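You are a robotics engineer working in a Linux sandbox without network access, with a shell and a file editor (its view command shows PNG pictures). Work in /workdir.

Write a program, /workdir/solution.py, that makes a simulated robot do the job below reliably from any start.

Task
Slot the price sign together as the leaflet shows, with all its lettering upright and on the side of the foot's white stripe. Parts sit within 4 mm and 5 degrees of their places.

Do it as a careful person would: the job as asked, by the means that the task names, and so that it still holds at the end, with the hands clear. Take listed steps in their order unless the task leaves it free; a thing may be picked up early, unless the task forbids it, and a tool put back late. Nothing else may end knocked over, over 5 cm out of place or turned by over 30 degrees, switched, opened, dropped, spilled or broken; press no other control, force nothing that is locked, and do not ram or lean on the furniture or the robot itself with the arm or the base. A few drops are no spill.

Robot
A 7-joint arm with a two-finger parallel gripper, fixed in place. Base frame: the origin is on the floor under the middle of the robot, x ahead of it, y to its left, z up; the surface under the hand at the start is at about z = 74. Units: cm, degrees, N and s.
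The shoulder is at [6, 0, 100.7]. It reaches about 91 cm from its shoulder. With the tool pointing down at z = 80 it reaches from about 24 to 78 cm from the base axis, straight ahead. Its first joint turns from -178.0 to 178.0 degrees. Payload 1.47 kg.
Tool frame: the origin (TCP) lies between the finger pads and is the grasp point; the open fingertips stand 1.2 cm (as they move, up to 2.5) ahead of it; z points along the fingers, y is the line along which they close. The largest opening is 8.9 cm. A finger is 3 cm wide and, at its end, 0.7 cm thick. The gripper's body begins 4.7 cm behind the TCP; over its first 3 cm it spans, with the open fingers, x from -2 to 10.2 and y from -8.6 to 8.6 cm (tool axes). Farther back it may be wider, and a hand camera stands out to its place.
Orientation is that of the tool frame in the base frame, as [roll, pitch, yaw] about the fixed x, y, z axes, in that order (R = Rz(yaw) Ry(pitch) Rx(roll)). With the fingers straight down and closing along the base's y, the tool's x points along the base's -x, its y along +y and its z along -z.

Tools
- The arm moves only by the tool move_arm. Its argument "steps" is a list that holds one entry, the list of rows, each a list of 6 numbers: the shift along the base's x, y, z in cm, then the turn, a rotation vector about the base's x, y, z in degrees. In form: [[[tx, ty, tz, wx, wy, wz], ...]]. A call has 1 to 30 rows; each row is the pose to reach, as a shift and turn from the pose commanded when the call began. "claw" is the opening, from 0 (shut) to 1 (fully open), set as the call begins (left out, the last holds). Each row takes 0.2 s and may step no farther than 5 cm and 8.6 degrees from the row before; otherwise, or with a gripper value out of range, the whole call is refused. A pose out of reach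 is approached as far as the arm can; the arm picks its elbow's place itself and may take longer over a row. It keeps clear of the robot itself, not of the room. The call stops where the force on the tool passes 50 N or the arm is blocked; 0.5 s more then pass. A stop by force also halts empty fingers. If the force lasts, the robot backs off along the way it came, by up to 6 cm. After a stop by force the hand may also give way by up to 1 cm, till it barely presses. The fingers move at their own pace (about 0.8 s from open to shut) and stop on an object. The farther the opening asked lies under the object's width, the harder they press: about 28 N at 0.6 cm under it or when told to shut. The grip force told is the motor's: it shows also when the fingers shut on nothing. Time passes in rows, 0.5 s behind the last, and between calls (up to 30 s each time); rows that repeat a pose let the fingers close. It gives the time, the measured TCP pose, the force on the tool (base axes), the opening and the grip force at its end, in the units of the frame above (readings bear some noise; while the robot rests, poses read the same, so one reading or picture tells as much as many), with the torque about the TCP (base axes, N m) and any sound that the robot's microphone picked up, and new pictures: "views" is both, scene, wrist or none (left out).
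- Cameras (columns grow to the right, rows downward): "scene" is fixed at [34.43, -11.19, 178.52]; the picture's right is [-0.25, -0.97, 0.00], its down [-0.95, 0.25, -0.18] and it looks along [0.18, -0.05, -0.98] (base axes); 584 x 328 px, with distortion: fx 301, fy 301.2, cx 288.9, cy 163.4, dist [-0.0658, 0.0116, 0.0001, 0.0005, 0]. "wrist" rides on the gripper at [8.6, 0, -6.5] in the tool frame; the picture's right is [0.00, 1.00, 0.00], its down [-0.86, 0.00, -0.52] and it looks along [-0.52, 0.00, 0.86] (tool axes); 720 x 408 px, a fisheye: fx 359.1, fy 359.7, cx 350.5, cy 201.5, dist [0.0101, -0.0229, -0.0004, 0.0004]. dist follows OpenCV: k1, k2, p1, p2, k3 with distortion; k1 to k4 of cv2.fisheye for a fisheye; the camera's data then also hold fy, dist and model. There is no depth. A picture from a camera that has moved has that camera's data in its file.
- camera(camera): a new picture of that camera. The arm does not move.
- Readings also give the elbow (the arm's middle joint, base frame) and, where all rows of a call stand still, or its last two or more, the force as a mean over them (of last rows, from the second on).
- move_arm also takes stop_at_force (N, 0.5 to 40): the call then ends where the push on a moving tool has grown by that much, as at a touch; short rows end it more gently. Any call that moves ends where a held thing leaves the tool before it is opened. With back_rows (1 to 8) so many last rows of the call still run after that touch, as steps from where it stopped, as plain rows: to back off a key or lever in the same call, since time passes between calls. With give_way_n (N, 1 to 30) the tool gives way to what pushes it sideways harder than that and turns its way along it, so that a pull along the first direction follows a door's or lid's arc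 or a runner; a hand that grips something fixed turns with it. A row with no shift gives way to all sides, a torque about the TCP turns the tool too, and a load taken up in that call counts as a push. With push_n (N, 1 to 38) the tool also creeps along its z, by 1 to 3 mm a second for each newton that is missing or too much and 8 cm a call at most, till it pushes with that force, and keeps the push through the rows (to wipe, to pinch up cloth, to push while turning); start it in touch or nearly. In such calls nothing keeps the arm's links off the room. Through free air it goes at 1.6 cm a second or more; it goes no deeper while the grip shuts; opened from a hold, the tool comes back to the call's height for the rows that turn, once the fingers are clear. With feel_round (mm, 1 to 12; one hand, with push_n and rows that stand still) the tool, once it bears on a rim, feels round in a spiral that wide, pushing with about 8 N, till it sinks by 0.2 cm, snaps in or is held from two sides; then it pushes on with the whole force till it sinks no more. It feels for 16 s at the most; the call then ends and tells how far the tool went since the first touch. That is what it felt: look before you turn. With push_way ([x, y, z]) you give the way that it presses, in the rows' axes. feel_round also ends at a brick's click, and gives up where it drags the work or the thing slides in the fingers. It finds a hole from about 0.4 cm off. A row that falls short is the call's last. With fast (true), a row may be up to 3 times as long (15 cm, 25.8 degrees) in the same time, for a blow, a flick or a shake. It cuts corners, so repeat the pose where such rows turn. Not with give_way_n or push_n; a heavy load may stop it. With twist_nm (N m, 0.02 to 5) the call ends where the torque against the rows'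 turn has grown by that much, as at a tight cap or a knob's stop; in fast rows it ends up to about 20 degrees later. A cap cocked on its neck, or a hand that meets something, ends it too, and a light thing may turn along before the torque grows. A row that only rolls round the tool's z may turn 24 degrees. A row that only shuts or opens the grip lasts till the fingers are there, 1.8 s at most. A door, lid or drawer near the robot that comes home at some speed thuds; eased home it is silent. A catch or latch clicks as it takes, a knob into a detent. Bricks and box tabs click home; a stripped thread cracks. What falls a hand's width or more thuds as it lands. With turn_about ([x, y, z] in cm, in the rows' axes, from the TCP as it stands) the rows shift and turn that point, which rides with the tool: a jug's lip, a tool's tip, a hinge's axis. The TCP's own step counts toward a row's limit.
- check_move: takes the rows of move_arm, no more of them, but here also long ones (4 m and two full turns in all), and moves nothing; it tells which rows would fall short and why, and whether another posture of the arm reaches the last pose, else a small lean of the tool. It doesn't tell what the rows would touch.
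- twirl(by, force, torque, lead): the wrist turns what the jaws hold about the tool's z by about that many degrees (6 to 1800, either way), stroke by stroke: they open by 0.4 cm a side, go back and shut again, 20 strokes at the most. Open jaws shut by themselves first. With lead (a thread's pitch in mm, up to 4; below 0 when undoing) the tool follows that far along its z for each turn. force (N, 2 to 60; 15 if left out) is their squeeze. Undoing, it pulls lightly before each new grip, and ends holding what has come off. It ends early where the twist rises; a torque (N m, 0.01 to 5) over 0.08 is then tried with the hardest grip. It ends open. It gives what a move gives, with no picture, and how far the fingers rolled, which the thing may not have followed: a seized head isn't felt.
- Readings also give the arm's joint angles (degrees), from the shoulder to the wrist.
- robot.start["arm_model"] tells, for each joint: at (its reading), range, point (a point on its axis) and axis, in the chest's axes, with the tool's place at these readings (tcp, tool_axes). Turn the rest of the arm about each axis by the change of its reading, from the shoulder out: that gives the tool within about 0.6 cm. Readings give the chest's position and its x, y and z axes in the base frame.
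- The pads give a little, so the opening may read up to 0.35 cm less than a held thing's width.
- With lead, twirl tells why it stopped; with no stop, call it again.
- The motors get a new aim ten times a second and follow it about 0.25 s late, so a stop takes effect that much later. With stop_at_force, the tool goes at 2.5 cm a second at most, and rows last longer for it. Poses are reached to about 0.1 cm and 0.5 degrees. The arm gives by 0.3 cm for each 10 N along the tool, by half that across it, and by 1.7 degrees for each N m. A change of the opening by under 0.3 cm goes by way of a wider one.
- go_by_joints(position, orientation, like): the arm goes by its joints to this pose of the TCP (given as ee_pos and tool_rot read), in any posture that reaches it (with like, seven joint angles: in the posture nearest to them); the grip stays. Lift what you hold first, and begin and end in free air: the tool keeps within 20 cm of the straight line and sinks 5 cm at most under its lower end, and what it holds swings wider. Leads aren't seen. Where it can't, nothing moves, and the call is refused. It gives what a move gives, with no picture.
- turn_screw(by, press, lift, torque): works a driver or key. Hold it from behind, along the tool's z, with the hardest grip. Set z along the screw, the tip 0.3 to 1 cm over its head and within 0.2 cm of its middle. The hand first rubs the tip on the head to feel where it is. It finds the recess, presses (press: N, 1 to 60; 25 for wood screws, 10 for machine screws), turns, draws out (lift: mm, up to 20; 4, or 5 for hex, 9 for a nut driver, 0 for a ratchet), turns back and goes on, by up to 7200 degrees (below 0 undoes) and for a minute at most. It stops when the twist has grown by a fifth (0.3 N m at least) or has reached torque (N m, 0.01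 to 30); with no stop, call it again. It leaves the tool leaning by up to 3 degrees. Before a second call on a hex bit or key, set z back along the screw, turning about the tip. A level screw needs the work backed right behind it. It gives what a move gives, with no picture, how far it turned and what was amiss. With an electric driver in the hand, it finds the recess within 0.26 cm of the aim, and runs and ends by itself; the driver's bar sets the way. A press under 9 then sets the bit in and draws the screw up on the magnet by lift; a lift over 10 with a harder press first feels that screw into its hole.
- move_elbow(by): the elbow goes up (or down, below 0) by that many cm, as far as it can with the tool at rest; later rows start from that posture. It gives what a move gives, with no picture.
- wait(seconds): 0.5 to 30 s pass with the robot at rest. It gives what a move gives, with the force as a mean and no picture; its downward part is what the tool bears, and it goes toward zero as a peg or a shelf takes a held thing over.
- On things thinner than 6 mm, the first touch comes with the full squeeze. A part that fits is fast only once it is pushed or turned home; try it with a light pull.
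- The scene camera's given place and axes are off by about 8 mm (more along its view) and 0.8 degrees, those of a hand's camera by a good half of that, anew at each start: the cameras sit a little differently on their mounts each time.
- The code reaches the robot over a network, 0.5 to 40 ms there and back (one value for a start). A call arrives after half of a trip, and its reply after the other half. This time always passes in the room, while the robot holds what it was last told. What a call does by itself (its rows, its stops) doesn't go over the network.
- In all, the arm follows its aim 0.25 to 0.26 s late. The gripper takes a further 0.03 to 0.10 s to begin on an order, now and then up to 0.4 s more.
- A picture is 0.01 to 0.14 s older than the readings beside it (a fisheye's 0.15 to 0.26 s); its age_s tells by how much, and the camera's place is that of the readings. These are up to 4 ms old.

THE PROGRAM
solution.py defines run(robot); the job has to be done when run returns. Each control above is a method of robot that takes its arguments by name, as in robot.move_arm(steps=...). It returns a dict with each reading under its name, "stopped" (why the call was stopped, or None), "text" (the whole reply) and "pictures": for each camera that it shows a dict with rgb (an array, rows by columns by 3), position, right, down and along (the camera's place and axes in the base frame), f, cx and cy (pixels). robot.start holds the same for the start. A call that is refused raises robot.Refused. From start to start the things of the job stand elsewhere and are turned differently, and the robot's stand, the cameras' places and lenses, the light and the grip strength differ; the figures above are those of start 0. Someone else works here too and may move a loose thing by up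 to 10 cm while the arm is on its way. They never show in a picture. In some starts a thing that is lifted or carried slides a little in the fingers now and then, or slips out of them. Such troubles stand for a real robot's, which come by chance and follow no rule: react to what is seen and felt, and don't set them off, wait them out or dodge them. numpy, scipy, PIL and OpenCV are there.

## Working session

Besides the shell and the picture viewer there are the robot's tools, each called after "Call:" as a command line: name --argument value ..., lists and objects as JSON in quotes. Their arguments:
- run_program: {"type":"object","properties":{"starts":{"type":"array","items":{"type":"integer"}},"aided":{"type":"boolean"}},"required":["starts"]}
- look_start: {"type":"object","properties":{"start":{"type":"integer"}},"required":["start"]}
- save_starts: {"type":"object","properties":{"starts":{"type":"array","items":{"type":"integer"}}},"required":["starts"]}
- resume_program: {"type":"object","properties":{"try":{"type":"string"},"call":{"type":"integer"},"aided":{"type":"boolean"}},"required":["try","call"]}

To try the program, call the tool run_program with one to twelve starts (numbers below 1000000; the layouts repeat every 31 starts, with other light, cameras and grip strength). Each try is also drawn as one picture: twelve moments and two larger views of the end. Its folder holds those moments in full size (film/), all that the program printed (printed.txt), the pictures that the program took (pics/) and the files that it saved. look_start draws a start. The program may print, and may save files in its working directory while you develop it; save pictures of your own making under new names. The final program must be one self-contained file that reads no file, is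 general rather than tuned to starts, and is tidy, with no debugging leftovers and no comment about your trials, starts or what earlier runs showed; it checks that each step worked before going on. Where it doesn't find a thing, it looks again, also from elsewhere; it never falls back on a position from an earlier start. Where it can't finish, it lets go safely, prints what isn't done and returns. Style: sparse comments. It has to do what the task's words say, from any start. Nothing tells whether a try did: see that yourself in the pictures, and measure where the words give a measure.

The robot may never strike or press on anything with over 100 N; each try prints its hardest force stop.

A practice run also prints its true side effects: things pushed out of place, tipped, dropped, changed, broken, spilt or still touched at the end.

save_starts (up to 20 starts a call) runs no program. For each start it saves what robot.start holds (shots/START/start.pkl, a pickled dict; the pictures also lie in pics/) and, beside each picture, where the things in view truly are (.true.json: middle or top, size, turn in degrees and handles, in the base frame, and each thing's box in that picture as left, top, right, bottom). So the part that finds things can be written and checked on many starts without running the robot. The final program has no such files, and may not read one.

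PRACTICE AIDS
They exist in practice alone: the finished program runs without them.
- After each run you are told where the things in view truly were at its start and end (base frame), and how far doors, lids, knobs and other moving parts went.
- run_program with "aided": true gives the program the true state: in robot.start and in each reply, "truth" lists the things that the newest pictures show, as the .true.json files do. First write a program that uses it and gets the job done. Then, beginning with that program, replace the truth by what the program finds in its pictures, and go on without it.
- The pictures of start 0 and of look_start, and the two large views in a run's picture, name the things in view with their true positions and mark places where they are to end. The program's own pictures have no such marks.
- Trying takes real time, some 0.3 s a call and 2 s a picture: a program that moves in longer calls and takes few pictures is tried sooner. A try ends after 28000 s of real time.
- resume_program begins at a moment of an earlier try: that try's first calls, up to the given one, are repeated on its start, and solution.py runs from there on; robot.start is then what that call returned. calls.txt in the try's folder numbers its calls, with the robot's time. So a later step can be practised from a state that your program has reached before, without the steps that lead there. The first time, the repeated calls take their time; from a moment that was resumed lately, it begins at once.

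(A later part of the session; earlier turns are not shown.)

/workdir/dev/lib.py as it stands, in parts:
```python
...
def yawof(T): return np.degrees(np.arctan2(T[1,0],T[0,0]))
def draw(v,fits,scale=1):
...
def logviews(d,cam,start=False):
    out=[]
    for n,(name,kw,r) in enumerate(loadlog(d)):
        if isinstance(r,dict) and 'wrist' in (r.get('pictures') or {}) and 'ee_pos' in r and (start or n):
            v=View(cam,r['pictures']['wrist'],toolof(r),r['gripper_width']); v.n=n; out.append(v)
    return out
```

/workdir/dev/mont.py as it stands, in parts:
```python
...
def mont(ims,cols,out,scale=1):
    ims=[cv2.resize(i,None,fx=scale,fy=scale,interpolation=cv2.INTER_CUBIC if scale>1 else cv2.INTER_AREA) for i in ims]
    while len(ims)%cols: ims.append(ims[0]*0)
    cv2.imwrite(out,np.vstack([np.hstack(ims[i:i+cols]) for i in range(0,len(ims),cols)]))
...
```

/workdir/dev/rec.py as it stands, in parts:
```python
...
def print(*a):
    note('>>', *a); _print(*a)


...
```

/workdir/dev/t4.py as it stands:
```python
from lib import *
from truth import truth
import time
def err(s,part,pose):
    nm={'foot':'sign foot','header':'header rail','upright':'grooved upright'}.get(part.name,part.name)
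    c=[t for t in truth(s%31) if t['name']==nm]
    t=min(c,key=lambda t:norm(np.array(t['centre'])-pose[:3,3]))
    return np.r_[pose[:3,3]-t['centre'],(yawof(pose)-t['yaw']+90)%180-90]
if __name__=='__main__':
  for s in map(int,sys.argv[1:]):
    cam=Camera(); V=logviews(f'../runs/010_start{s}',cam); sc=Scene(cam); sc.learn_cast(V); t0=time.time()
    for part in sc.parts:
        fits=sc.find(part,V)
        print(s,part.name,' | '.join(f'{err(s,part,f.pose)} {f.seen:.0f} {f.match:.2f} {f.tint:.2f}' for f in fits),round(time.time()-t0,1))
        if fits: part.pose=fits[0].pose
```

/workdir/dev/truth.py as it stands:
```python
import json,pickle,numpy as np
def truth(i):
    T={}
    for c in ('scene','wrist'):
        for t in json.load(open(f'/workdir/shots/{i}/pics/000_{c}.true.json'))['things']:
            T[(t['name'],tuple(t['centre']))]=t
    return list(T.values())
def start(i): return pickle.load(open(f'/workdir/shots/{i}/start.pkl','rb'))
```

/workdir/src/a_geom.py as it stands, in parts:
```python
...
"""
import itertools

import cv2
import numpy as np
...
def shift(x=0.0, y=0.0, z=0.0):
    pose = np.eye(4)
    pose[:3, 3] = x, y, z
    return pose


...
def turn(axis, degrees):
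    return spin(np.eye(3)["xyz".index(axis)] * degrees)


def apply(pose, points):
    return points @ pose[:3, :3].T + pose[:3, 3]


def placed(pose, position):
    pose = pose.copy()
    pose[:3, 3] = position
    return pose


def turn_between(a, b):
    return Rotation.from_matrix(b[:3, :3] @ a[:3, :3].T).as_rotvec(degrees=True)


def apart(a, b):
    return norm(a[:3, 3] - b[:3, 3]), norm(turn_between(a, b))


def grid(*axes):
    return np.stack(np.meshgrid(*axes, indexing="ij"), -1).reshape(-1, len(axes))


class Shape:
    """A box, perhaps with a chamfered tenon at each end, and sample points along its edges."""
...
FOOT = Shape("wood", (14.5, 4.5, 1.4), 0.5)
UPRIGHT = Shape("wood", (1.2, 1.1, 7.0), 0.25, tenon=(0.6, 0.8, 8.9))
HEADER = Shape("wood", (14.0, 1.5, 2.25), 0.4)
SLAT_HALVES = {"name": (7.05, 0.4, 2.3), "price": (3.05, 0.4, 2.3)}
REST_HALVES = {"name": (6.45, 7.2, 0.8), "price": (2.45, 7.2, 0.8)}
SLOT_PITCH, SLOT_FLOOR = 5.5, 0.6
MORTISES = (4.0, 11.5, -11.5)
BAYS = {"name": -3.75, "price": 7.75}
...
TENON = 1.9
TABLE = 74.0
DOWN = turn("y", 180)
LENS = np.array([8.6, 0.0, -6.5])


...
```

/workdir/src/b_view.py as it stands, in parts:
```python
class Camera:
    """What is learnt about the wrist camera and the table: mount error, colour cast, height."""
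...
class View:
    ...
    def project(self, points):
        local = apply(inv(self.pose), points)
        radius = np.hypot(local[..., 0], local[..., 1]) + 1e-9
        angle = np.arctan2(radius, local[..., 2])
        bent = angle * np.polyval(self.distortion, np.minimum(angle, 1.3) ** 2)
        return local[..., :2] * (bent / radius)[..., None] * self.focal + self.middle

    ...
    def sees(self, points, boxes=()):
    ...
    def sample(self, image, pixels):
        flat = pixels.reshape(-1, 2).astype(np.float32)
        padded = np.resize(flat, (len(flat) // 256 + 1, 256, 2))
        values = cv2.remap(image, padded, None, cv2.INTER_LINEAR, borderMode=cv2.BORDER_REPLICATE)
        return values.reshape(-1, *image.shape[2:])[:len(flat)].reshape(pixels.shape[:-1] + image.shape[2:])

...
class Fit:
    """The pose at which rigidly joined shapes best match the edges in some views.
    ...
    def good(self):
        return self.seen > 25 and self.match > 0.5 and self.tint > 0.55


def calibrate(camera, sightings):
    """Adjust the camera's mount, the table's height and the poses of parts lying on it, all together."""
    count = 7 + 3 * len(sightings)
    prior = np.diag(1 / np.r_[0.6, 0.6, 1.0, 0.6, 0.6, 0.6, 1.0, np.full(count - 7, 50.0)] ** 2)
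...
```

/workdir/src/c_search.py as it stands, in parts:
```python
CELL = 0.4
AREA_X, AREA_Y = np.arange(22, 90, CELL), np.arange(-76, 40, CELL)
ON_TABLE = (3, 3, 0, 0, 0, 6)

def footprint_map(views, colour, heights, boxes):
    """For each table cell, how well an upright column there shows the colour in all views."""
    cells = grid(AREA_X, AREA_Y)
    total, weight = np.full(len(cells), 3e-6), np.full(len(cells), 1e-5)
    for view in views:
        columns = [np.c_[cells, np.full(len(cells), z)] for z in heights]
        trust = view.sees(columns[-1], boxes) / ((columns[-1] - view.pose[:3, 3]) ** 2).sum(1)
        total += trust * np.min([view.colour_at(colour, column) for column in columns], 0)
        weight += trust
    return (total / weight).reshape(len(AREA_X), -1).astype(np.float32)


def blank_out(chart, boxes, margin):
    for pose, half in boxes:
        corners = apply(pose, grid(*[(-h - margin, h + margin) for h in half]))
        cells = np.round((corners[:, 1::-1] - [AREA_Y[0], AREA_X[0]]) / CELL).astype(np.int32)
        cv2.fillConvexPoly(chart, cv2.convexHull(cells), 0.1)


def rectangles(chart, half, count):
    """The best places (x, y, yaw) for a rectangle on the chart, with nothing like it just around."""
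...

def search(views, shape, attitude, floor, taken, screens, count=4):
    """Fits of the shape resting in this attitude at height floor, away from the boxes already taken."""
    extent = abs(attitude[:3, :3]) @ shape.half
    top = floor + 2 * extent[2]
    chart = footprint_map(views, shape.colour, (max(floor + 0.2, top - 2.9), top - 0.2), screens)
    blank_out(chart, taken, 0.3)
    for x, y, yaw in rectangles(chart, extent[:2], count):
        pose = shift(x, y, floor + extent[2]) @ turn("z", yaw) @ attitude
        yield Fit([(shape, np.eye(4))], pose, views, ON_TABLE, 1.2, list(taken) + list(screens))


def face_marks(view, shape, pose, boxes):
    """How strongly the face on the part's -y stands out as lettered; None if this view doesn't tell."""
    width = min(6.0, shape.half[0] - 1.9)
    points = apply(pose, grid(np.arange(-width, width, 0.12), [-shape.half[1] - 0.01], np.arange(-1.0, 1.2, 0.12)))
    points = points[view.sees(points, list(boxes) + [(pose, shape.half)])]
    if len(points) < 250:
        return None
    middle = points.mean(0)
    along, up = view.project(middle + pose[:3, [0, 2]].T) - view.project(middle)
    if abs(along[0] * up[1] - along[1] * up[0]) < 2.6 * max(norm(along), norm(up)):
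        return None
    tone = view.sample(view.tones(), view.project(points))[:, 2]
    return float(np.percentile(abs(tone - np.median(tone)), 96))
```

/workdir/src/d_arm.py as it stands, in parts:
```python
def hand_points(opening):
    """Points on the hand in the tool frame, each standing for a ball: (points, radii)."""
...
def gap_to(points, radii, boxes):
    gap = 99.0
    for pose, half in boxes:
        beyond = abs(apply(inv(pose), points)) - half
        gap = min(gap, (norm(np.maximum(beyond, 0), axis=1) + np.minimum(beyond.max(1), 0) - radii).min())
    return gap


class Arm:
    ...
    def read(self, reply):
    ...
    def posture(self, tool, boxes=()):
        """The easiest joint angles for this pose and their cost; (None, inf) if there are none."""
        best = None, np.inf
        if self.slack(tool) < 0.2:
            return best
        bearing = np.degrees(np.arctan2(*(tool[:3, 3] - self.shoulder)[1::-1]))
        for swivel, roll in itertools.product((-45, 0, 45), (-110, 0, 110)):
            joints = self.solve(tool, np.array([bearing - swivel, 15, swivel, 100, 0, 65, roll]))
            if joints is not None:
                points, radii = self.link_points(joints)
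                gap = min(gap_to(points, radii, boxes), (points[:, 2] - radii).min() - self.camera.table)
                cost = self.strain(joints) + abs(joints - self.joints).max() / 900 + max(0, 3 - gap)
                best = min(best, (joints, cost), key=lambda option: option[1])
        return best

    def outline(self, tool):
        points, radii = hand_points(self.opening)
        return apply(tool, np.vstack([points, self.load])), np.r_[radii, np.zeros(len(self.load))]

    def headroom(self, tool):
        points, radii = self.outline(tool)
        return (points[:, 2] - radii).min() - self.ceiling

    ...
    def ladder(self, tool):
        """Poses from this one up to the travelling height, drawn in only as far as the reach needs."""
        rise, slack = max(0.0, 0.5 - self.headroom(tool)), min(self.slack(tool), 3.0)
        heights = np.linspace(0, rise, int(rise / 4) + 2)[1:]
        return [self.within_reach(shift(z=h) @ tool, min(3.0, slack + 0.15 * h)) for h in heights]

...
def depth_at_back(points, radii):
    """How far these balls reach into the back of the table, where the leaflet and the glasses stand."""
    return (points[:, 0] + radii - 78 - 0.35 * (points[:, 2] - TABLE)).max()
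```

```bash
cd /workdir && python3 - <<'EOF'
p='src/c_search.py'; s=open(p).read()
i=s.index('def search'); j=s.index('def face_marks')
s=s[:i]+'''def search(views, shape, attitude, floor, taken, count=4):
    """Fits of the shape resting in this attitude at height floor, away from the boxes already taken."""
    extent = abs(attitude[:3, :3]) @ shape.half
    top = floor + 2 * extent[2]
    chart = footprint_map(views, shape.colour, (max(floor + 0.2, top - 2.9), top - 0.2))
    blank_out(chart, [(pose, half) for pose, half in taken if pose[2, 3] + half[2] > floor + 1.2], 0.3)
    for x, y, yaw in rectangles(chart, extent[:2], count):
        for along in (0, TENON, -TENON) if shape is UPRIGHT else (0,):
            pose = shift(x, y, floor + extent[2]) @ turn("z", yaw) @ attitude @ shift(z=along)
            fit = Fit([(shape, ALONE)], pose, views, ON_TABLE, 1.2, taken)
            yield fit
            if fit.match > 0.65:
                break


'''+s[j:]
s=s.replace("def footprint_map(views, colour, heights, boxes):","def footprint_map(views, colour, heights):").replace("view.sees(columns[-1], boxes)","view.sees(columns[-1])")
open(p,'w').write(s)
p='src/a_geom.py'; s=open(p).read()
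s=s.replace('DOWN = turn("y", 180)\n','ALONE, DOWN, ABOUT = np.eye(4), turn("y", 180), turn("z", 180)\n')
s=s.replace('''SLAT_HALVES = {"name": (7.05, 0.4, 2.3), "price": (3.05, 0.4, 2.3)}
REST_HALVES = {"name": (6.45, 7.2, 0.8), "price": (2.45, 7.2, 0.8)}
''','''SLAT_HALVES = {"name": (7.05, 0.4, 2.3), "price": (3.05, 0.4, 2.3)}
RESTS = {"name": Shape("wood", (6.45, 7.2, 0.8), 0.3), "price": Shape("wood", (2.45, 7.2, 0.8), 0.3)}
''')
open(p,'w').write(s)
p='src/b_view.py'; s=open(p).read()
s=s.replace('''        return self.seen > 25 and self.match > 0.5 and self.tint > 0.55
''','''        return self.seen > 25 and self.match > 0.5 and self.tint > 0.55

    @property
    def merit(self):
        return self.match * min(self.tint, 0.8) * min(self.seen, 300) ** 0.5
''')
open(p,'w').write(s)
EOF
cat > src/e_scene.py <<'EOF'


class Part:
    """A loose part has a pose; one that sits in the sign also has a place, its pose on the foot."""

    def __init__(self, name, shape, kind):
        self.name, self.shape, self.kind = name, shape, kind
        self.pose = self.place = None
        self.facing_known = kind == "upright"

    @property
    def boxes(self):
        return [] if self.pose is None else [(self.pose, half) for half in self.shape.boxes[:2]]


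class Scene:
    def __init__(self, camera):
        self.camera = camera
        self.foot, self.header = Part("foot", FOOT, "foot"), Part("header", HEADER, "header")
        self.uprights = [Part("upright", UPRIGHT, "upright") for _ in MORTISES]
        self.slats = [Part(f"{colour} {kind} slat", Shape(colour, half, 0.2), kind)
                      for colour in ROWS for kind, half in SLAT_HALVES.items()]
        self.rests = {kind: Part(f"{kind} slat rest", shape, "rest") for kind, shape in RESTS.items()}
        self.parts = [self.foot, *self.slats, *self.rests.values(), self.header, *self.uprights]

    @property
    def seated(self):
        return [part for part in self.parts if part.place is not None]

    def boxes(self, *without):
        return [box for part in self.parts if part not in without for box in part.boxes]

    def put(self, part, pose):
        part.pose = pose
        if part is self.foot:
            for other in self.seated:
                other.pose = None if pose is None else pose @ other.place

    def fit(self, part, views, reach, pose=None, screens=()):
        """Fit a loose part, or the foot with all that sits on it, near the given or the known pose."""
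        riders = self.seated if part is self.foot else []
        pieces = [(part.shape, ALONE)] + [(rider.shape, rider.place) for rider in riders]
        boxes = self.boxes(part, *riders) + list(screens)
        return Fit(pieces, part.pose if pose is None else pose, views, ON_TABLE, reach, boxes)

    def confirm(self, part, views, screens=()):
        for reach in (0.4, 1.2):
            fit = self.fit(part, views, reach, screens=screens)
            if fit.good:
                self.put(part, fit.pose)
                return True
        return False

    def learn_cast(self, views):
        points = grid(np.arange(36.0, 78), np.arange(-55.0, 12), [TABLE])
        tones = np.vstack([view.sample(view.tones(), view.project(points[view.sees(points)])) for view in views])
        self.camera.cast = np.median(tones[tones[:, 0] < np.percentile(tones[:, 0], 60)], 0)

    def calibrate(self, views, reaches):
        for reach in reaches:
            sightings = []
            for part in self.parts:
                if part.pose is not None and part.kind != "rest":
                    freedom = (2, 2, 2 if reach > 0.5 else 0.05, 0, 0, 3)
                    fits = [Fit([(part.shape, ALONE)], part.pose, [view], freedom, reach, self.boxes(part))
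                            for view in views]
                    sightings.append((part, [fit.found[0] for fit in fits if fit.good]))
            calibrate(self.camera, [(part, found) for part, found in sightings if found])

    def candidates(self, part, views):
        table, others = self.camera.table, self.boxes(part)
        if part.kind == "rest":
            for slat, slot in itertools.product(self.slats, (-1, 0, 1)):
                if part is self.rests[slat.kind] and slat.pose is not None and slat.place is None:
                    pose = slat.pose @ shift(y=slot * SLOT_PITCH)
                    yield self.fit(part, views, 0.3, placed(pose, [*pose[:2, 3], table + part.shape.half[2]]))
        elif part.kind == "foot" and self.seated:
            for found, way in itertools.product(search(views, FOOT, ALONE, table, others), (ALONE, ABOUT)):
                yield self.fit(part, views, 1.2, found.pose @ way)
        else:
            attitude = turn("x", 90) if part.kind == "upright" else ALONE
            yield from search(views, part.shape, attitude, table + (SLOT_FLOOR if part.kind in BAYS else 0), others)

    def find(self, part, views):
        fit = max(self.candidates(part, views), key=lambda fit: fit.merit, default=None)
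        if fit is None or not fit.good:
            return
        pose = fit.pose
        if part is self.foot and not self.seated:
            pose = min((pose, pose @ ABOUT), key=lambda way: self.hole_tone(way, views))
        self.put(part, pose)

    def hole_tone(self, foot, views):
        """Brightness where the middle mortise would be, against the wood beside it."""
        points = apply(foot, grid([MORTISES[0]], (0, -2, 2), [FOOT.half[2]]))
        tones = [view.sample(view.tones(), view.project(points))[:, 2] for view in views if view.sees(points).all()]
        return np.mean([tone[0] - tone[1:].mean() for tone in tones] or [0])

    def marks(self, part, views):
        """How strongly the part's front and its back are lettered; None for a face that isn't seen."""
        strengths = [[face_marks(view, part.shape, part.pose @ way, self.boxes(part)) for view in views]
                     for way in (ALONE, ABOUT)]
        return [max((s for s in face if s is not None), default=None) for face in strengths]
EOF
cd dev && cat > t5.py <<'EOF'
from t4 import *
from multiprocessing import Pool
def one(s):
    o=[]
    cam=Camera(); V=logviews(f'../runs/010_start{s}',cam); sc=Scene(cam); sc.learn_cast(V); t0=time.time()
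    sc.foot.pose=max(sc.candidates(sc.foot,V),key=lambda f:f.merit).pose
    sc.calibrate(V,(1.5,.6))
    sc.foot.pose=None
    for part in sc.parts: sc.find(part,V)
    sc.calibrate(V,(.6,.3))
    for part in sc.parts:
        if part.pose is None: o.append(f'{part.name} MISSING'); continue
        f=sc.fit(part,V,.4)
        nm={'foot':'sign foot','header':'header rail','upright':'grooved upright'}.get(part.name,part.name)
        c=[t for t in truth(s%31) if t['name']==nm]
        if not c: continue
        e=err(s,part,f.pose)
        if norm(e[:2])>.17 or abs(e[3])>.9 or f.match<.62: o.append(f'  {part.name} {e} {f.seen:.0f} {f.match:.2f} {f.tint:.2f}')
        flip=abs((yawof(part.pose)-c[0]['yaw']+180)%360-180)>90
        if part.kind=='foot': o.append(f'  foot flip {flip} {sc.hole_tone(part.pose,V):.2f} {sc.hole_tone(part.pose@ABOUT,V):.2f}')
        if part.kind in('name','price','header'):
            m=sc.marks(part,V); m=m[::-1] if flip else m
            o.append(' '+'/'.join('-' if x is None else f'{x:.2f}' for x in m))
    return f'{s} {cam.mount[:3,3]} {turn_between(np.eye(4),cam.mount)} {cam.table:.2f} {time.time()-t0:.0f}s\n'+''.join(o)
with Pool(2) as p:
    for r in p.map(one,list(map(int,sys.argv[1:]))): print(r)
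EOF
OMP_NUM_THREADS=1 python3 t5.py 1 5 8 11 14 17 21 22 25 27 29 30
```

```text
1 [-0.54  0.01  0.25] [ 0.18 -0.14 -0.09] 74.07 25s
  foot flip False -0.97 -0.10 -/- 0.57/- -/- 0.60/- -/- -/- -/0.07
5 [ 0.27  0.23 -0.88] [-0.17  0.22  0.14] 74.01 27s
  foot flip False -1.30 -0.07 -/- 0.52/- -/- 0.61/- -/- 0.24/- 0.68/-
8 [-0.04  0.09  0.52] [-0.32  0.38  0.3 ] 74.12 24s
  foot flip False -1.20 -0.11 -/- 0.82/- -/- 0.74/- -/- 0.28/- -/0.07
11 [ 0.07 -0.09  0.29] [ 0.17 -0.13 -0.04] 74.05 24s
  foot flip False -0.82 -0.10  blue name slat [-0.08 -0.01  0.05 -0.1 ] 249 0.51 0.98 -/- -/-  red name slat [-0.01  0.04  0.05  0.1 ] 195 0.55 1.00 -/- 0.49/-  yellow name slat [-0.09 -0.04  0.05 -0.31] 233 0.58 0.99 -/-  yellow price slat [-0.11 -0.05  0.05 -0.39] 202 0.37 1.00 -/- -/0.07
14 [ 0.1  -0.42  0.36] [ 0.02  0.08 -0.34] 74.03 24s
  foot flip False -1.11 -0.09 -/- 0.70/- -/- 0.72/-yellow name slat MISSING 0.26/-  name slat rest [ 0.03 -0.18  0.08  0.4 ] 450 0.89 0.94 0.71/0.07
17 [0.12 0.01 0.34] [-0.05  0.22  0.07] 74.02 27s
  foot flip False -1.27 -0.09 -/- 0.63/- -/0.17 0.67/- -/0.25 0.35/- 0.64/-
21 [ 0.04 -0.22 -0.9 ] [-0.57  0.02 -0.3 ] 74.07 27s
  foot flip False -1.12 -0.12 -/- 0.41/- -/0.14 0.49/- -/-  yellow price slat [-0.02  0.03  0.07  0.3 ] 396 0.59 1.00 -/- 0.48/0.08
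22 [-0.39 -0.11  0.82] [-0.34  0.14 -0.4 ] 73.97 27s
  foot flip False -1.19 -0.07 -/- 0.68/- -/0.14 0.64/- -/0.20  yellow price slat [ 0.08 -0.08 -0.03  0.91] 403 0.63 1.00 0.31/-  header [ 0.09 -0.15  0.02 -0.14] 733 0.79 0.99 0.81/-
25 [ 0.11  0.07 -0.48] [-0.33  0.4  -0.09] 73.97 28s
  foot flip False -1.28 -0.10 -/- 0.57/- -/- 0.62/- -/- -/- 0.67/-
27 [0.04 0.6  0.05] [ 0.39  0.09 -0.11] 74.21 22s
foot MISSING -/-  blue price slat [ 0.07 -0.08  0.21  0.51] 286 0.53 0.83 0.73/-red name slat MISSING 0.67/- -/-  yellow price slat [ 0.04 -0.04  0.21  0.84] 318 0.44 0.98 0.40/-price slat rest MISSING 0.58/-upright MISSINGupright MISSING
29 [-0.09 -0.09 -0.05] [-0.22  0.18 -0.08] 74.00 28s
  foot flip False -0.78 -0.09 0.50/- 0.90/- -/0.13 0.70/- -/- 0.38/- 0.64/0.04
30 [0. 0. 0.] [0. 0. 0.] 74.00 16s
foot MISSINGblue name slat MISSINGblue price slat MISSINGred name slat MISSINGred price slat MISSINGyellow name slat MISSINGyellow price slat MISSINGname slat rest MISSINGprice slat rest MISSINGheader MISSINGupright MISSINGupright MISSINGupright MISSING
```

```bash
cd /workdir/dev && python3 -c "
from t4 import *
ims=[]
for s in (27,30):
    cam=Camera(); V=logviews(f'../runs/010_start{s}',cam); sc=Scene(cam); sc.learn_cast(V)
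    fs=list(sc.candidates(sc.foot,V))
    for f in fs: print(s,err(s,sc.foot,f.pose),f.seen,f.match,f.tint,f.merit)
    f=max(fs,key=lambda f:f.merit)
    g=[Fit([(FOOT,ALONE)],fs[0].pose,[v],(2,2,2,0,0,3),1.5) for v in V]
    for x in g: print('   ',x.change,x.seen,x.match,x.tint)
    ims+=[draw(v,g) for v in V]
mont(ims,2,'../v/a.png',.8)
"
```

```text
27 [ 0.27  0.07 -0.   -0.32] 470.999999990531 0.07942298774542225 0.9894784688949585 1.1005172005119335
27 [-6.76 -0.38 -0.   -0.38] 520.7499999899456 0.04180119378350722 0.6948040127754211 0.503050552316356
27 [ 6.51  0.47 -0.   -0.21] 414.749999991118 0.10333459919869711 0.899654746055603 1.431846207935277
27 [13.66  0.93 -0.   -0.38] 348.4999999922728 0.062079681211930485 0.8072664737701416 0.8602012958139414
    [ 0.04  0.03  0.3   0.   -0.    0.06] 151.99999999806164 0.9999999999934212 1.0
    [ 0.16  0.02  0.34  0.   -0.    0.1 ] 219.99999999412944 0.9638760454875851 0.9808000326156616
    [-0.17 -0.46  0.06  0.    0.    0.06] 130.9999999973505 0.9999999999923664 0.9758707284927368
    [-0.13  0.19 -0.   -0.   -0.   -0.24] 11.999999999922679 0.9999999999166667 1.0
30 [-0.04 -0.17 -0.   -1.69] 605.9999999923571 0.15511150683990094 0.9817882776260376 2.1492880854822074
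30 [-7.    0.22 -0.   -0.86] 566.4999999930087 0.06390623197969716 0.7853842973709106 0.8693327738713168
30 [ 6.51 -0.24 -0.    0.96] 660.2499999911776 0.16641796423832222 0.7882049679756165 2.271956439149973
30 [-13.72  28.23   0.   -76.25] 458.9999999917468 0.1113160336460764 0.5149672031402588 0.9928826497621204
    [ 0.08  0.15 -1.31  0.    0.    1.52] 111.74999999792138 0.9999999999910514 0.9746989607810974
    [ 0.16  0.13 -1.21  0.    0.    1.11] 139.99999999784572 0.9276460362700113 0.9727002382278442
    [-0.06  0.7  -1.18  0.   -0.    1.2 ] 171.99999999821028 0.9751302606257096 0.9964457750320435
    [-0.21 -0.34 -1.25 -0.    0.    1.32] 171.9999999980778 0.9721114337075711 0.9715906977653503
```

View /workdir/v/a.png

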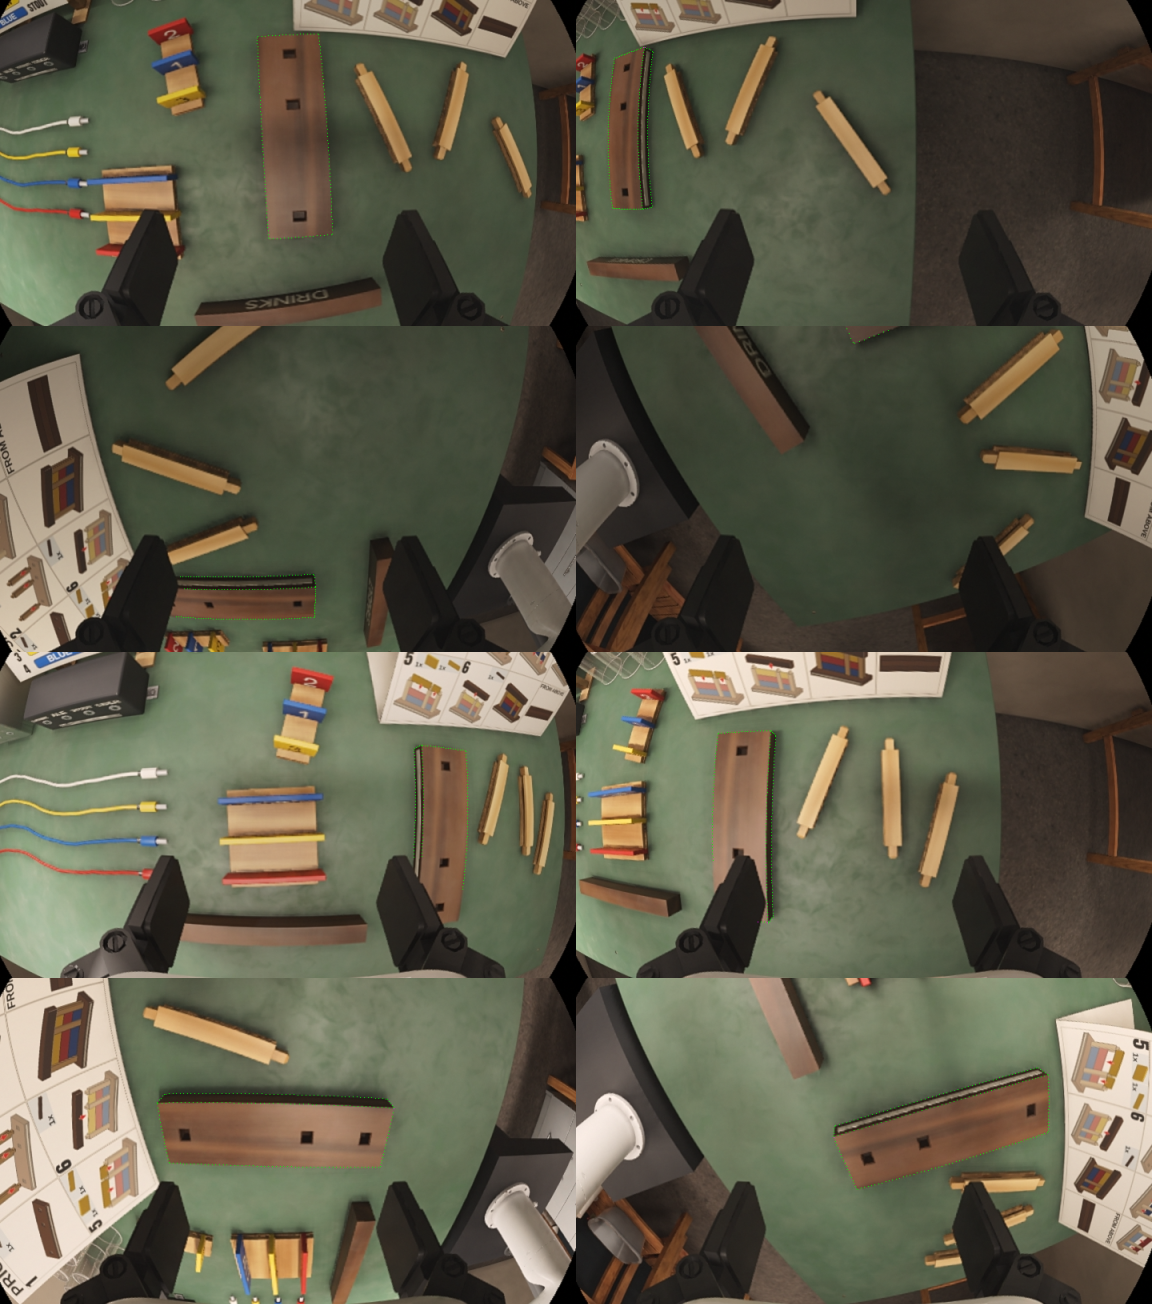

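```bash
cd /workdir && python3 - <<'EOF'
p='src/c_search.py'; s=open(p).read()
j=s.index('def face_marks')
s=s[:j]+'''def face_marks(view, shape, pose, boxes):
    """How strongly the face on the part's -y stands out as lettered; None if this view doesn't tell."""
    width = min(6.0, shape.half[0] - 1.1)
    across, heights = np.arange(-width, width, 0.1), np.arange(-0.9, 1.2, 0.1)
    points = apply(pose, grid(across, [-shape.half[1] - 0.01], heights))
    middle = points.mean(0)
    along, up = view.project(middle + pose[:3, [0, 2]].T) - view.project(middle)
    if (view.sees(points, list(boxes) + [(pose, shape.half)]).mean() < 0.98
            or abs(along[0] * up[1] - along[1] * up[0]) < 4.5 * max(norm(along), norm(up))):
        return None
    tone = view.sample(view.tones(), view.project(points))[:, 2].reshape(len(across), -1)
    return float(np.percentile(abs(tone - np.median(tone, 0)), 96))
'''
open(p,'w').write(s)

p='src/e_scene.py'; s=open(p).read()
i=s.index('    def learn_cast'); j=s.index('    def candidates')
s=s[:i]+'''    def glimpses(self, part, pose, views, reach):
        """The edges of a part in each view that shows it, however badly the views agree."""
        freedom = (2, 2, 2 if reach > 0.5 else 0.05, 0, 0, 3)
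        fits = [Fit([(part.shape, ALONE)], pose, [view], freedom, reach, self.boxes(part)) for view in views]
        return [fit.found[0] for fit in fits if fit.good]

    def calibrate(self, views, reaches):
        for reach in reaches:
            sightings = [(part, self.glimpses(part, part.pose, views, reach)) for part in self.parts
                         if part.pose is not None and part.kind != "rest"]
            calibrate(self.camera, [(part, edges) for part, edges in sightings if edges])

    def get_bearings(self, views):
        """Learn the camera's colour cast from the table and its mount from the foot."""
        points = grid(np.arange(36.0, 78), np.arange(-55.0, 12), [TABLE])
        tones = np.vstack([view.sample(view.tones(), view.project(points[view.sees(points)])) for view in views])
        self.camera.cast = np.median(tones[tones[:, 0] < np.percentile(tones[:, 0], 60)], 0)

        def support(pose):
            return sum(edges["weight"].sum() for edges in self.glimpses(self.foot, pose, views, 1.5))

        self.foot.pose = max((fit.pose for fit in self.candidates(self.foot, views)), key=support, default=None)
        self.calibrate(views, (1.5, 1.0, 0.6))
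        self.foot.pose = None

    def update(self, views, parts, screens=()):
        """Confirm these parts where they were believed to be, and search for those that aren't there."""
        lost = [part for part in parts if part.pose is None or not self.confirm(part, views, screens)]
        for part in lost:
            self.put(part, None)
        for part in lost + lost:
            if part.pose is None:
                self.find(part, views)
        return [part for part in lost if part.pose is None]

'''+s[j:]
s=s.replace('''        self.put(part, pose)

    def hole_tone''','''        self.put(part, pose)
        part.facing_known = part.kind not in LETTERED

    def hole_tone''')
s=s.replace('''        self.facing_known = kind == "upright"
''','''        self.facing_known = False
''')
s=s.replace('''class Part:''','''LETTERED = ("name", "price", "header")


class Part:''')
s+='''
    def read_facings(self, views):
        for part in self.parts:
            if part.pose is not None and not part.facing_known:
                front, back = [mark or 0 for mark in self.marks(part, views)]
                if max(front, back) > 0.33 and abs(front - back) > 0.15:
                    part.pose, part.facing_known = part.pose @ (ALONE if front > back else ABOUT), True
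'''
open(p,'w').write(s)
EOF
cat > src/f_plan.py <<'EOF'


Grip = namedtuple("Grip", "pose width cost seats")
Goal = namedtuple("Goal", "pose depth seat")
Plan = namedtuple("Plan", "cost grip rock opening joints")


def hand_at(heading, lean, x, z):
    return turn("z", heading) @ shift(x, 0, z) @ turn("y", lean) @ DOWN


def grips(part):
    """Poses of the tool in the part's frame; with some of them the part can't go into the sign."""
    length, thickness, _ = 2 * part.shape.half
    if part.kind == "upright":
        for end, heading, lean in itertools.product((ALONE, turn("x", 180)), (0, 90, 180, 270), (45, 55, 35)):
            width, depth = (length, thickness) if heading % 180 else (thickness, length)
            height = 2.45 * np.cos(np.radians(lean)) + 1.5 * np.sin(np.radians(lean)) + 0.2
            yield Grip(end @ hand_at(heading, lean - 90, depth / 2 - height, 4), width, 0.6 * (lean != 45), True)
    elif part.kind == "header":
        for heading, lean, x in itertools.product((0, 180), (0, 15, 30), (0, -4, 4)):
            yield Grip(hand_at(heading, lean, x, 1.8), thickness, lean / 20 + abs(x), x == 0)
    else:
        for heading, lean in itertools.product((0, 180), (0, 12)):
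            yield Grip(hand_at(heading, lean, 0, 3.1), thickness, lean / 8, True)
        for heading, lean in itertools.product((90, 270), (0, 20, 35)) if part.kind == "price" else ():
            yield Grip(hand_at(heading, lean, 0, 1.9), length, lean / 40, False)


def rockings(part, grip):
    """A standing part can be tipped a little toward the robot by the closing fingers."""
    yield ALONE, 0
    if part.kind != "upright" and grip.width < part.shape.half[0]:
        for angle in (-9, -5, 5, 9):
            yield shift(z=-1.8) @ turn("x", angle) @ shift(z=1.8), abs(angle) / 5


def seat_goals(part, foot, place):
    top = FOOT.half[2] + 2 * UPRIGHT.half[2] + TENON
    depth = top - place[2, 3] + part.shape.half[2] if part.kind in BAYS else TENON
    ways = (ALONE, ABOUT, turn("x", 180), turn("y", 180)) if part.kind == "upright" else (ALONE,)
    return [Goal(foot @ place @ way, depth, True) for way in ways]


def stop_short(part, goal, tool):
    """How far above its seat a slat has to be let go, because the hand doesn't fit between the uprights."""
    if not goal.seat or part.kind not in BAYS:
        return 0.0
    tenon_tops = goal.pose[2, 3] - part.shape.half[2] + goal.depth
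    return max(0.0, tenon_tops - 6.0 + 5 * norm(tool[:2, 2]) - tool[2, 3])


class Planner:
    def __init__(self, arm, scene):
        self.arm, self.scene = arm, scene

    def awkwardness(self, tool, lift, opening, boxes):
        """Cost of having the hand at this pose and this much above it; inf if it can't be there."""
        slack = min(self.arm.slack(tool), self.arm.slack(shift(z=lift) @ tool))
        if tool[2, 2] > -0.5 or slack < 0.3:
            return np.inf
        points, radii = hand_points(opening)
        points = apply(tool, points)
        lowest = (points[:, 2] - radii).min() - self.scene.camera.table
        if lowest < 0.1 or depth_at_back(points, radii) > 4:
            return np.inf
        gap = gap_to(points, radii, boxes)
        return np.inf if gap < 0.1 else 2 * max(0, 1.2 - gap) + max(0, 1.8 - slack) + max(0, slack - 38) / 3

    def goal_cost(self, part, goal, hand, width):
        tool = goal.pose @ hand
        short = stop_short(part, goal, tool)
        boxes = [] if goal.seat and part.kind in BAYS else self.scene.boxes(part)
        return self.awkwardness(shift(z=short) @ tool, goal.depth + 0.6 - short, width + 1.4, boxes)

    def choose_goal(self, part, goals, hand, width):
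        """The easiest of these goals with this hold: (cost, goal, joints above it)."""
        best = np.inf, None, None
        rough = sorted(((self.goal_cost(part, goal, hand, width), goal) for goal in goals), key=lambda g: g[0])
        for cost, goal in rough[:6]:
            if cost < best[0]:
                joints, strain = self.arm.posture(shift(z=goal.depth + 0.6) @ goal.pose @ hand, self.scene.boxes(part))
                best = min(best, (cost + strain, goal, joints), key=lambda option: option[0])
        return best

    def rough_plans(self, part, pose, goals, extra_boxes=()):
        boxes, plans = self.scene.boxes(part) + list(extra_boxes), []
        for grip in grips(part):
            picks = [(self.awkwardness(pose @ rock @ grip.pose, 1.5, grip.width + gape, boxes) + cost + 1.2 * (gape < 2),
                      rock, min(8.8, grip.width + gape))
                     for rock, cost in rockings(part, grip) for gape in ((2.4, 1.3) if not cost else (2.6,))]
            cost, rock, opening = min(picks, key=lambda pick: pick[0])
            if cost < np.inf:
                cost += min([self.goal_cost(part, goal, grip.pose, grip.width)
                             for goal in goals if grip.seats or not goal.seat], default=np.inf)
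            if cost < np.inf:
                plans.append(Plan(cost + grip.cost, grip, rock, opening, None))
        return sorted(plans, key=lambda plan: plan.cost)

    def plan(self, part, goals):
        """The easiest way to take the part so that it can be brought to one of these goals, or None."""
        best, boxes = None, self.scene.boxes(part)
        for plan in self.rough_plans(part, part.pose, goals)[:8]:
            if best and plan.cost > best.cost:
                break
            tool = part.pose @ plan.rock @ plan.grip.pose
            joints, strain = self.arm.posture(tool, boxes)
            points, radii = hand_points(plan.opening)
            on_the_way = min(gap_to(apply(pose, points), radii, boxes) for pose in self.arm.ladder(tool))
            cost = plan.cost + strain + self.choose_goal(part, goals, plan.grip.pose, plan.grip.width)[0]
            if on_the_way > 0 and cost < (best.cost if best else np.inf):
                best = plan._replace(cost=cost, joints=joints)
        return best

    def spots(self, part, keep_clear=()):
        """Free places where the part can be set down, the handiest first."""
        scene, half, found = self.scene, part.shape.half, []
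        if part.kind in BAYS:
            slats = [box for slat in scene.slats if slat is not part for box in slat.boxes]
            for rest, slot, way in itertools.product(scene.rests.values(), (-1, 0, 1), (ALONE, ABOUT)):
                if rest.pose is not None and rest.shape.half[0] > half[0] - 1:
                    pose = rest.pose @ shift(0, slot * SLOT_PITCH, SLOT_FLOOR + half[2] - rest.shape.half[2]) @ way
                    if gap_to(pose[None, :3, 3], 0, slats) > 3 and self.arm.slack(pose @ hand_at(0, 0, 0, 3.1)) > 3:
                        found.append((0, Goal(pose, 1.0, False)))
            return [goal for _, goal in found]
        boxes = scene.boxes(part) + list(keep_clear)
        attitudes = [turn("z", 90) @ turn("x", 90) @ turn("z", roll) for roll in (0, 90, 180, 270)]
        for x, y, yaw in grid(np.arange(38.0, 66, 4), np.arange(-44.0, 20, 4), np.arange(0, 360, 30)):
            line = apply(shift(x, y, scene.camera.table + 1) @ turn("z", yaw), grid(np.linspace(-1, 1, 9) * half.max(), [0], [0]))
            gap = gap_to(line, 1.5, boxes)
            if gap > 3 and self.on_free_table(line):
                for attitude in attitudes if part.kind == "upright" else [ALONE]:
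                    height = scene.camera.table + abs(attitude[2, :3]) @ half
                    found.append((max(0, 8 - gap) + norm([x, y] - part.pose[:2, 3]) / 15,
                                  Goal(shift(x, y, height) @ turn("z", yaw) @ attitude, 0.0, False)))
        return [goal for _, goal in sorted(found, key=lambda spot: spot[0])[:40]]

    def on_free_table(self, points):
        """Whether the first look round showed bare table, or only the sign's own parts, at these points."""
        cells = np.round((points[:, :2] - [AREA_X[0], AREA_Y[0]]) / CELL).astype(int)
        inside = ((cells >= 0) & (cells < self.scene.free.shape)).all()
        return inside and self.scene.free[cells[:, 0], cells[:, 1]].all()

    def viewpoint(self, point, azimuths, slant, distance):
        """The easiest pose from which the camera looks at the point, heading along one of these azimuths."""
        best, options = (np.inf, None, None), []
        for azimuth, roll in itertools.product(azimuths, range(0, 360, 45)):
            eye = shift(*point) @ turn("z", azimuth) @ turn("y", 180 - slant) @ turn("z", roll)
            for extra in range(0, 21, 2):
                tool = eye @ shift(z=-distance - extra) @ inv(EYE)
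                if self.arm.headroom(tool) > 0:
                    break
            if self.arm.slack(tool) > 2 and tool[2, 2] < -0.3 and depth_at_back(*self.arm.outline(tool)) < 0:
                options.append((extra / 10 + 0.4 * abs(np.sin(np.radians(roll))) + apart(tool, self.arm.tool)[1] / 150, tool))
        for cost, tool in sorted(options, key=lambda option: option[0])[:10]:
            if cost < best[0]:
                joints, strain = self.arm.posture(tool, self.scene.boxes())
                best = min(best, (cost + strain, tool, joints), key=lambda option: option[0])
        return best[1:]
EOF
python3 - <<'EOF'
p='/workdir/src/a_geom.py'; s=open(p).read()
s=s.replace('import itertools\n','import itertools\nfrom collections import namedtuple\n')
s=s.replace('LENS = np.array([8.6, 0.0, -6.5])\n','EYE = shift(8.6, 0.0, -6.5) @ turn("y", -31)\n')
s=s.replace('''def grid(*axes):''','''def heading_of(vector):
    return np.degrees(np.arctan2(vector[1], vector[0]))


def grid(*axes):''')
open(p,'w').write(s)
p='/workdir/src/d_arm.py'; s=open(p).read()
s=s.replace("bearing = np.degrees(np.arctan2(*(tool[:3, 3] - self.shoulder)[1::-1]))","bearing = heading_of(tool[:3, 3] - self.shoulder)")
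open(p,'w').write(s)
EOF
```

```text
(no output)
```

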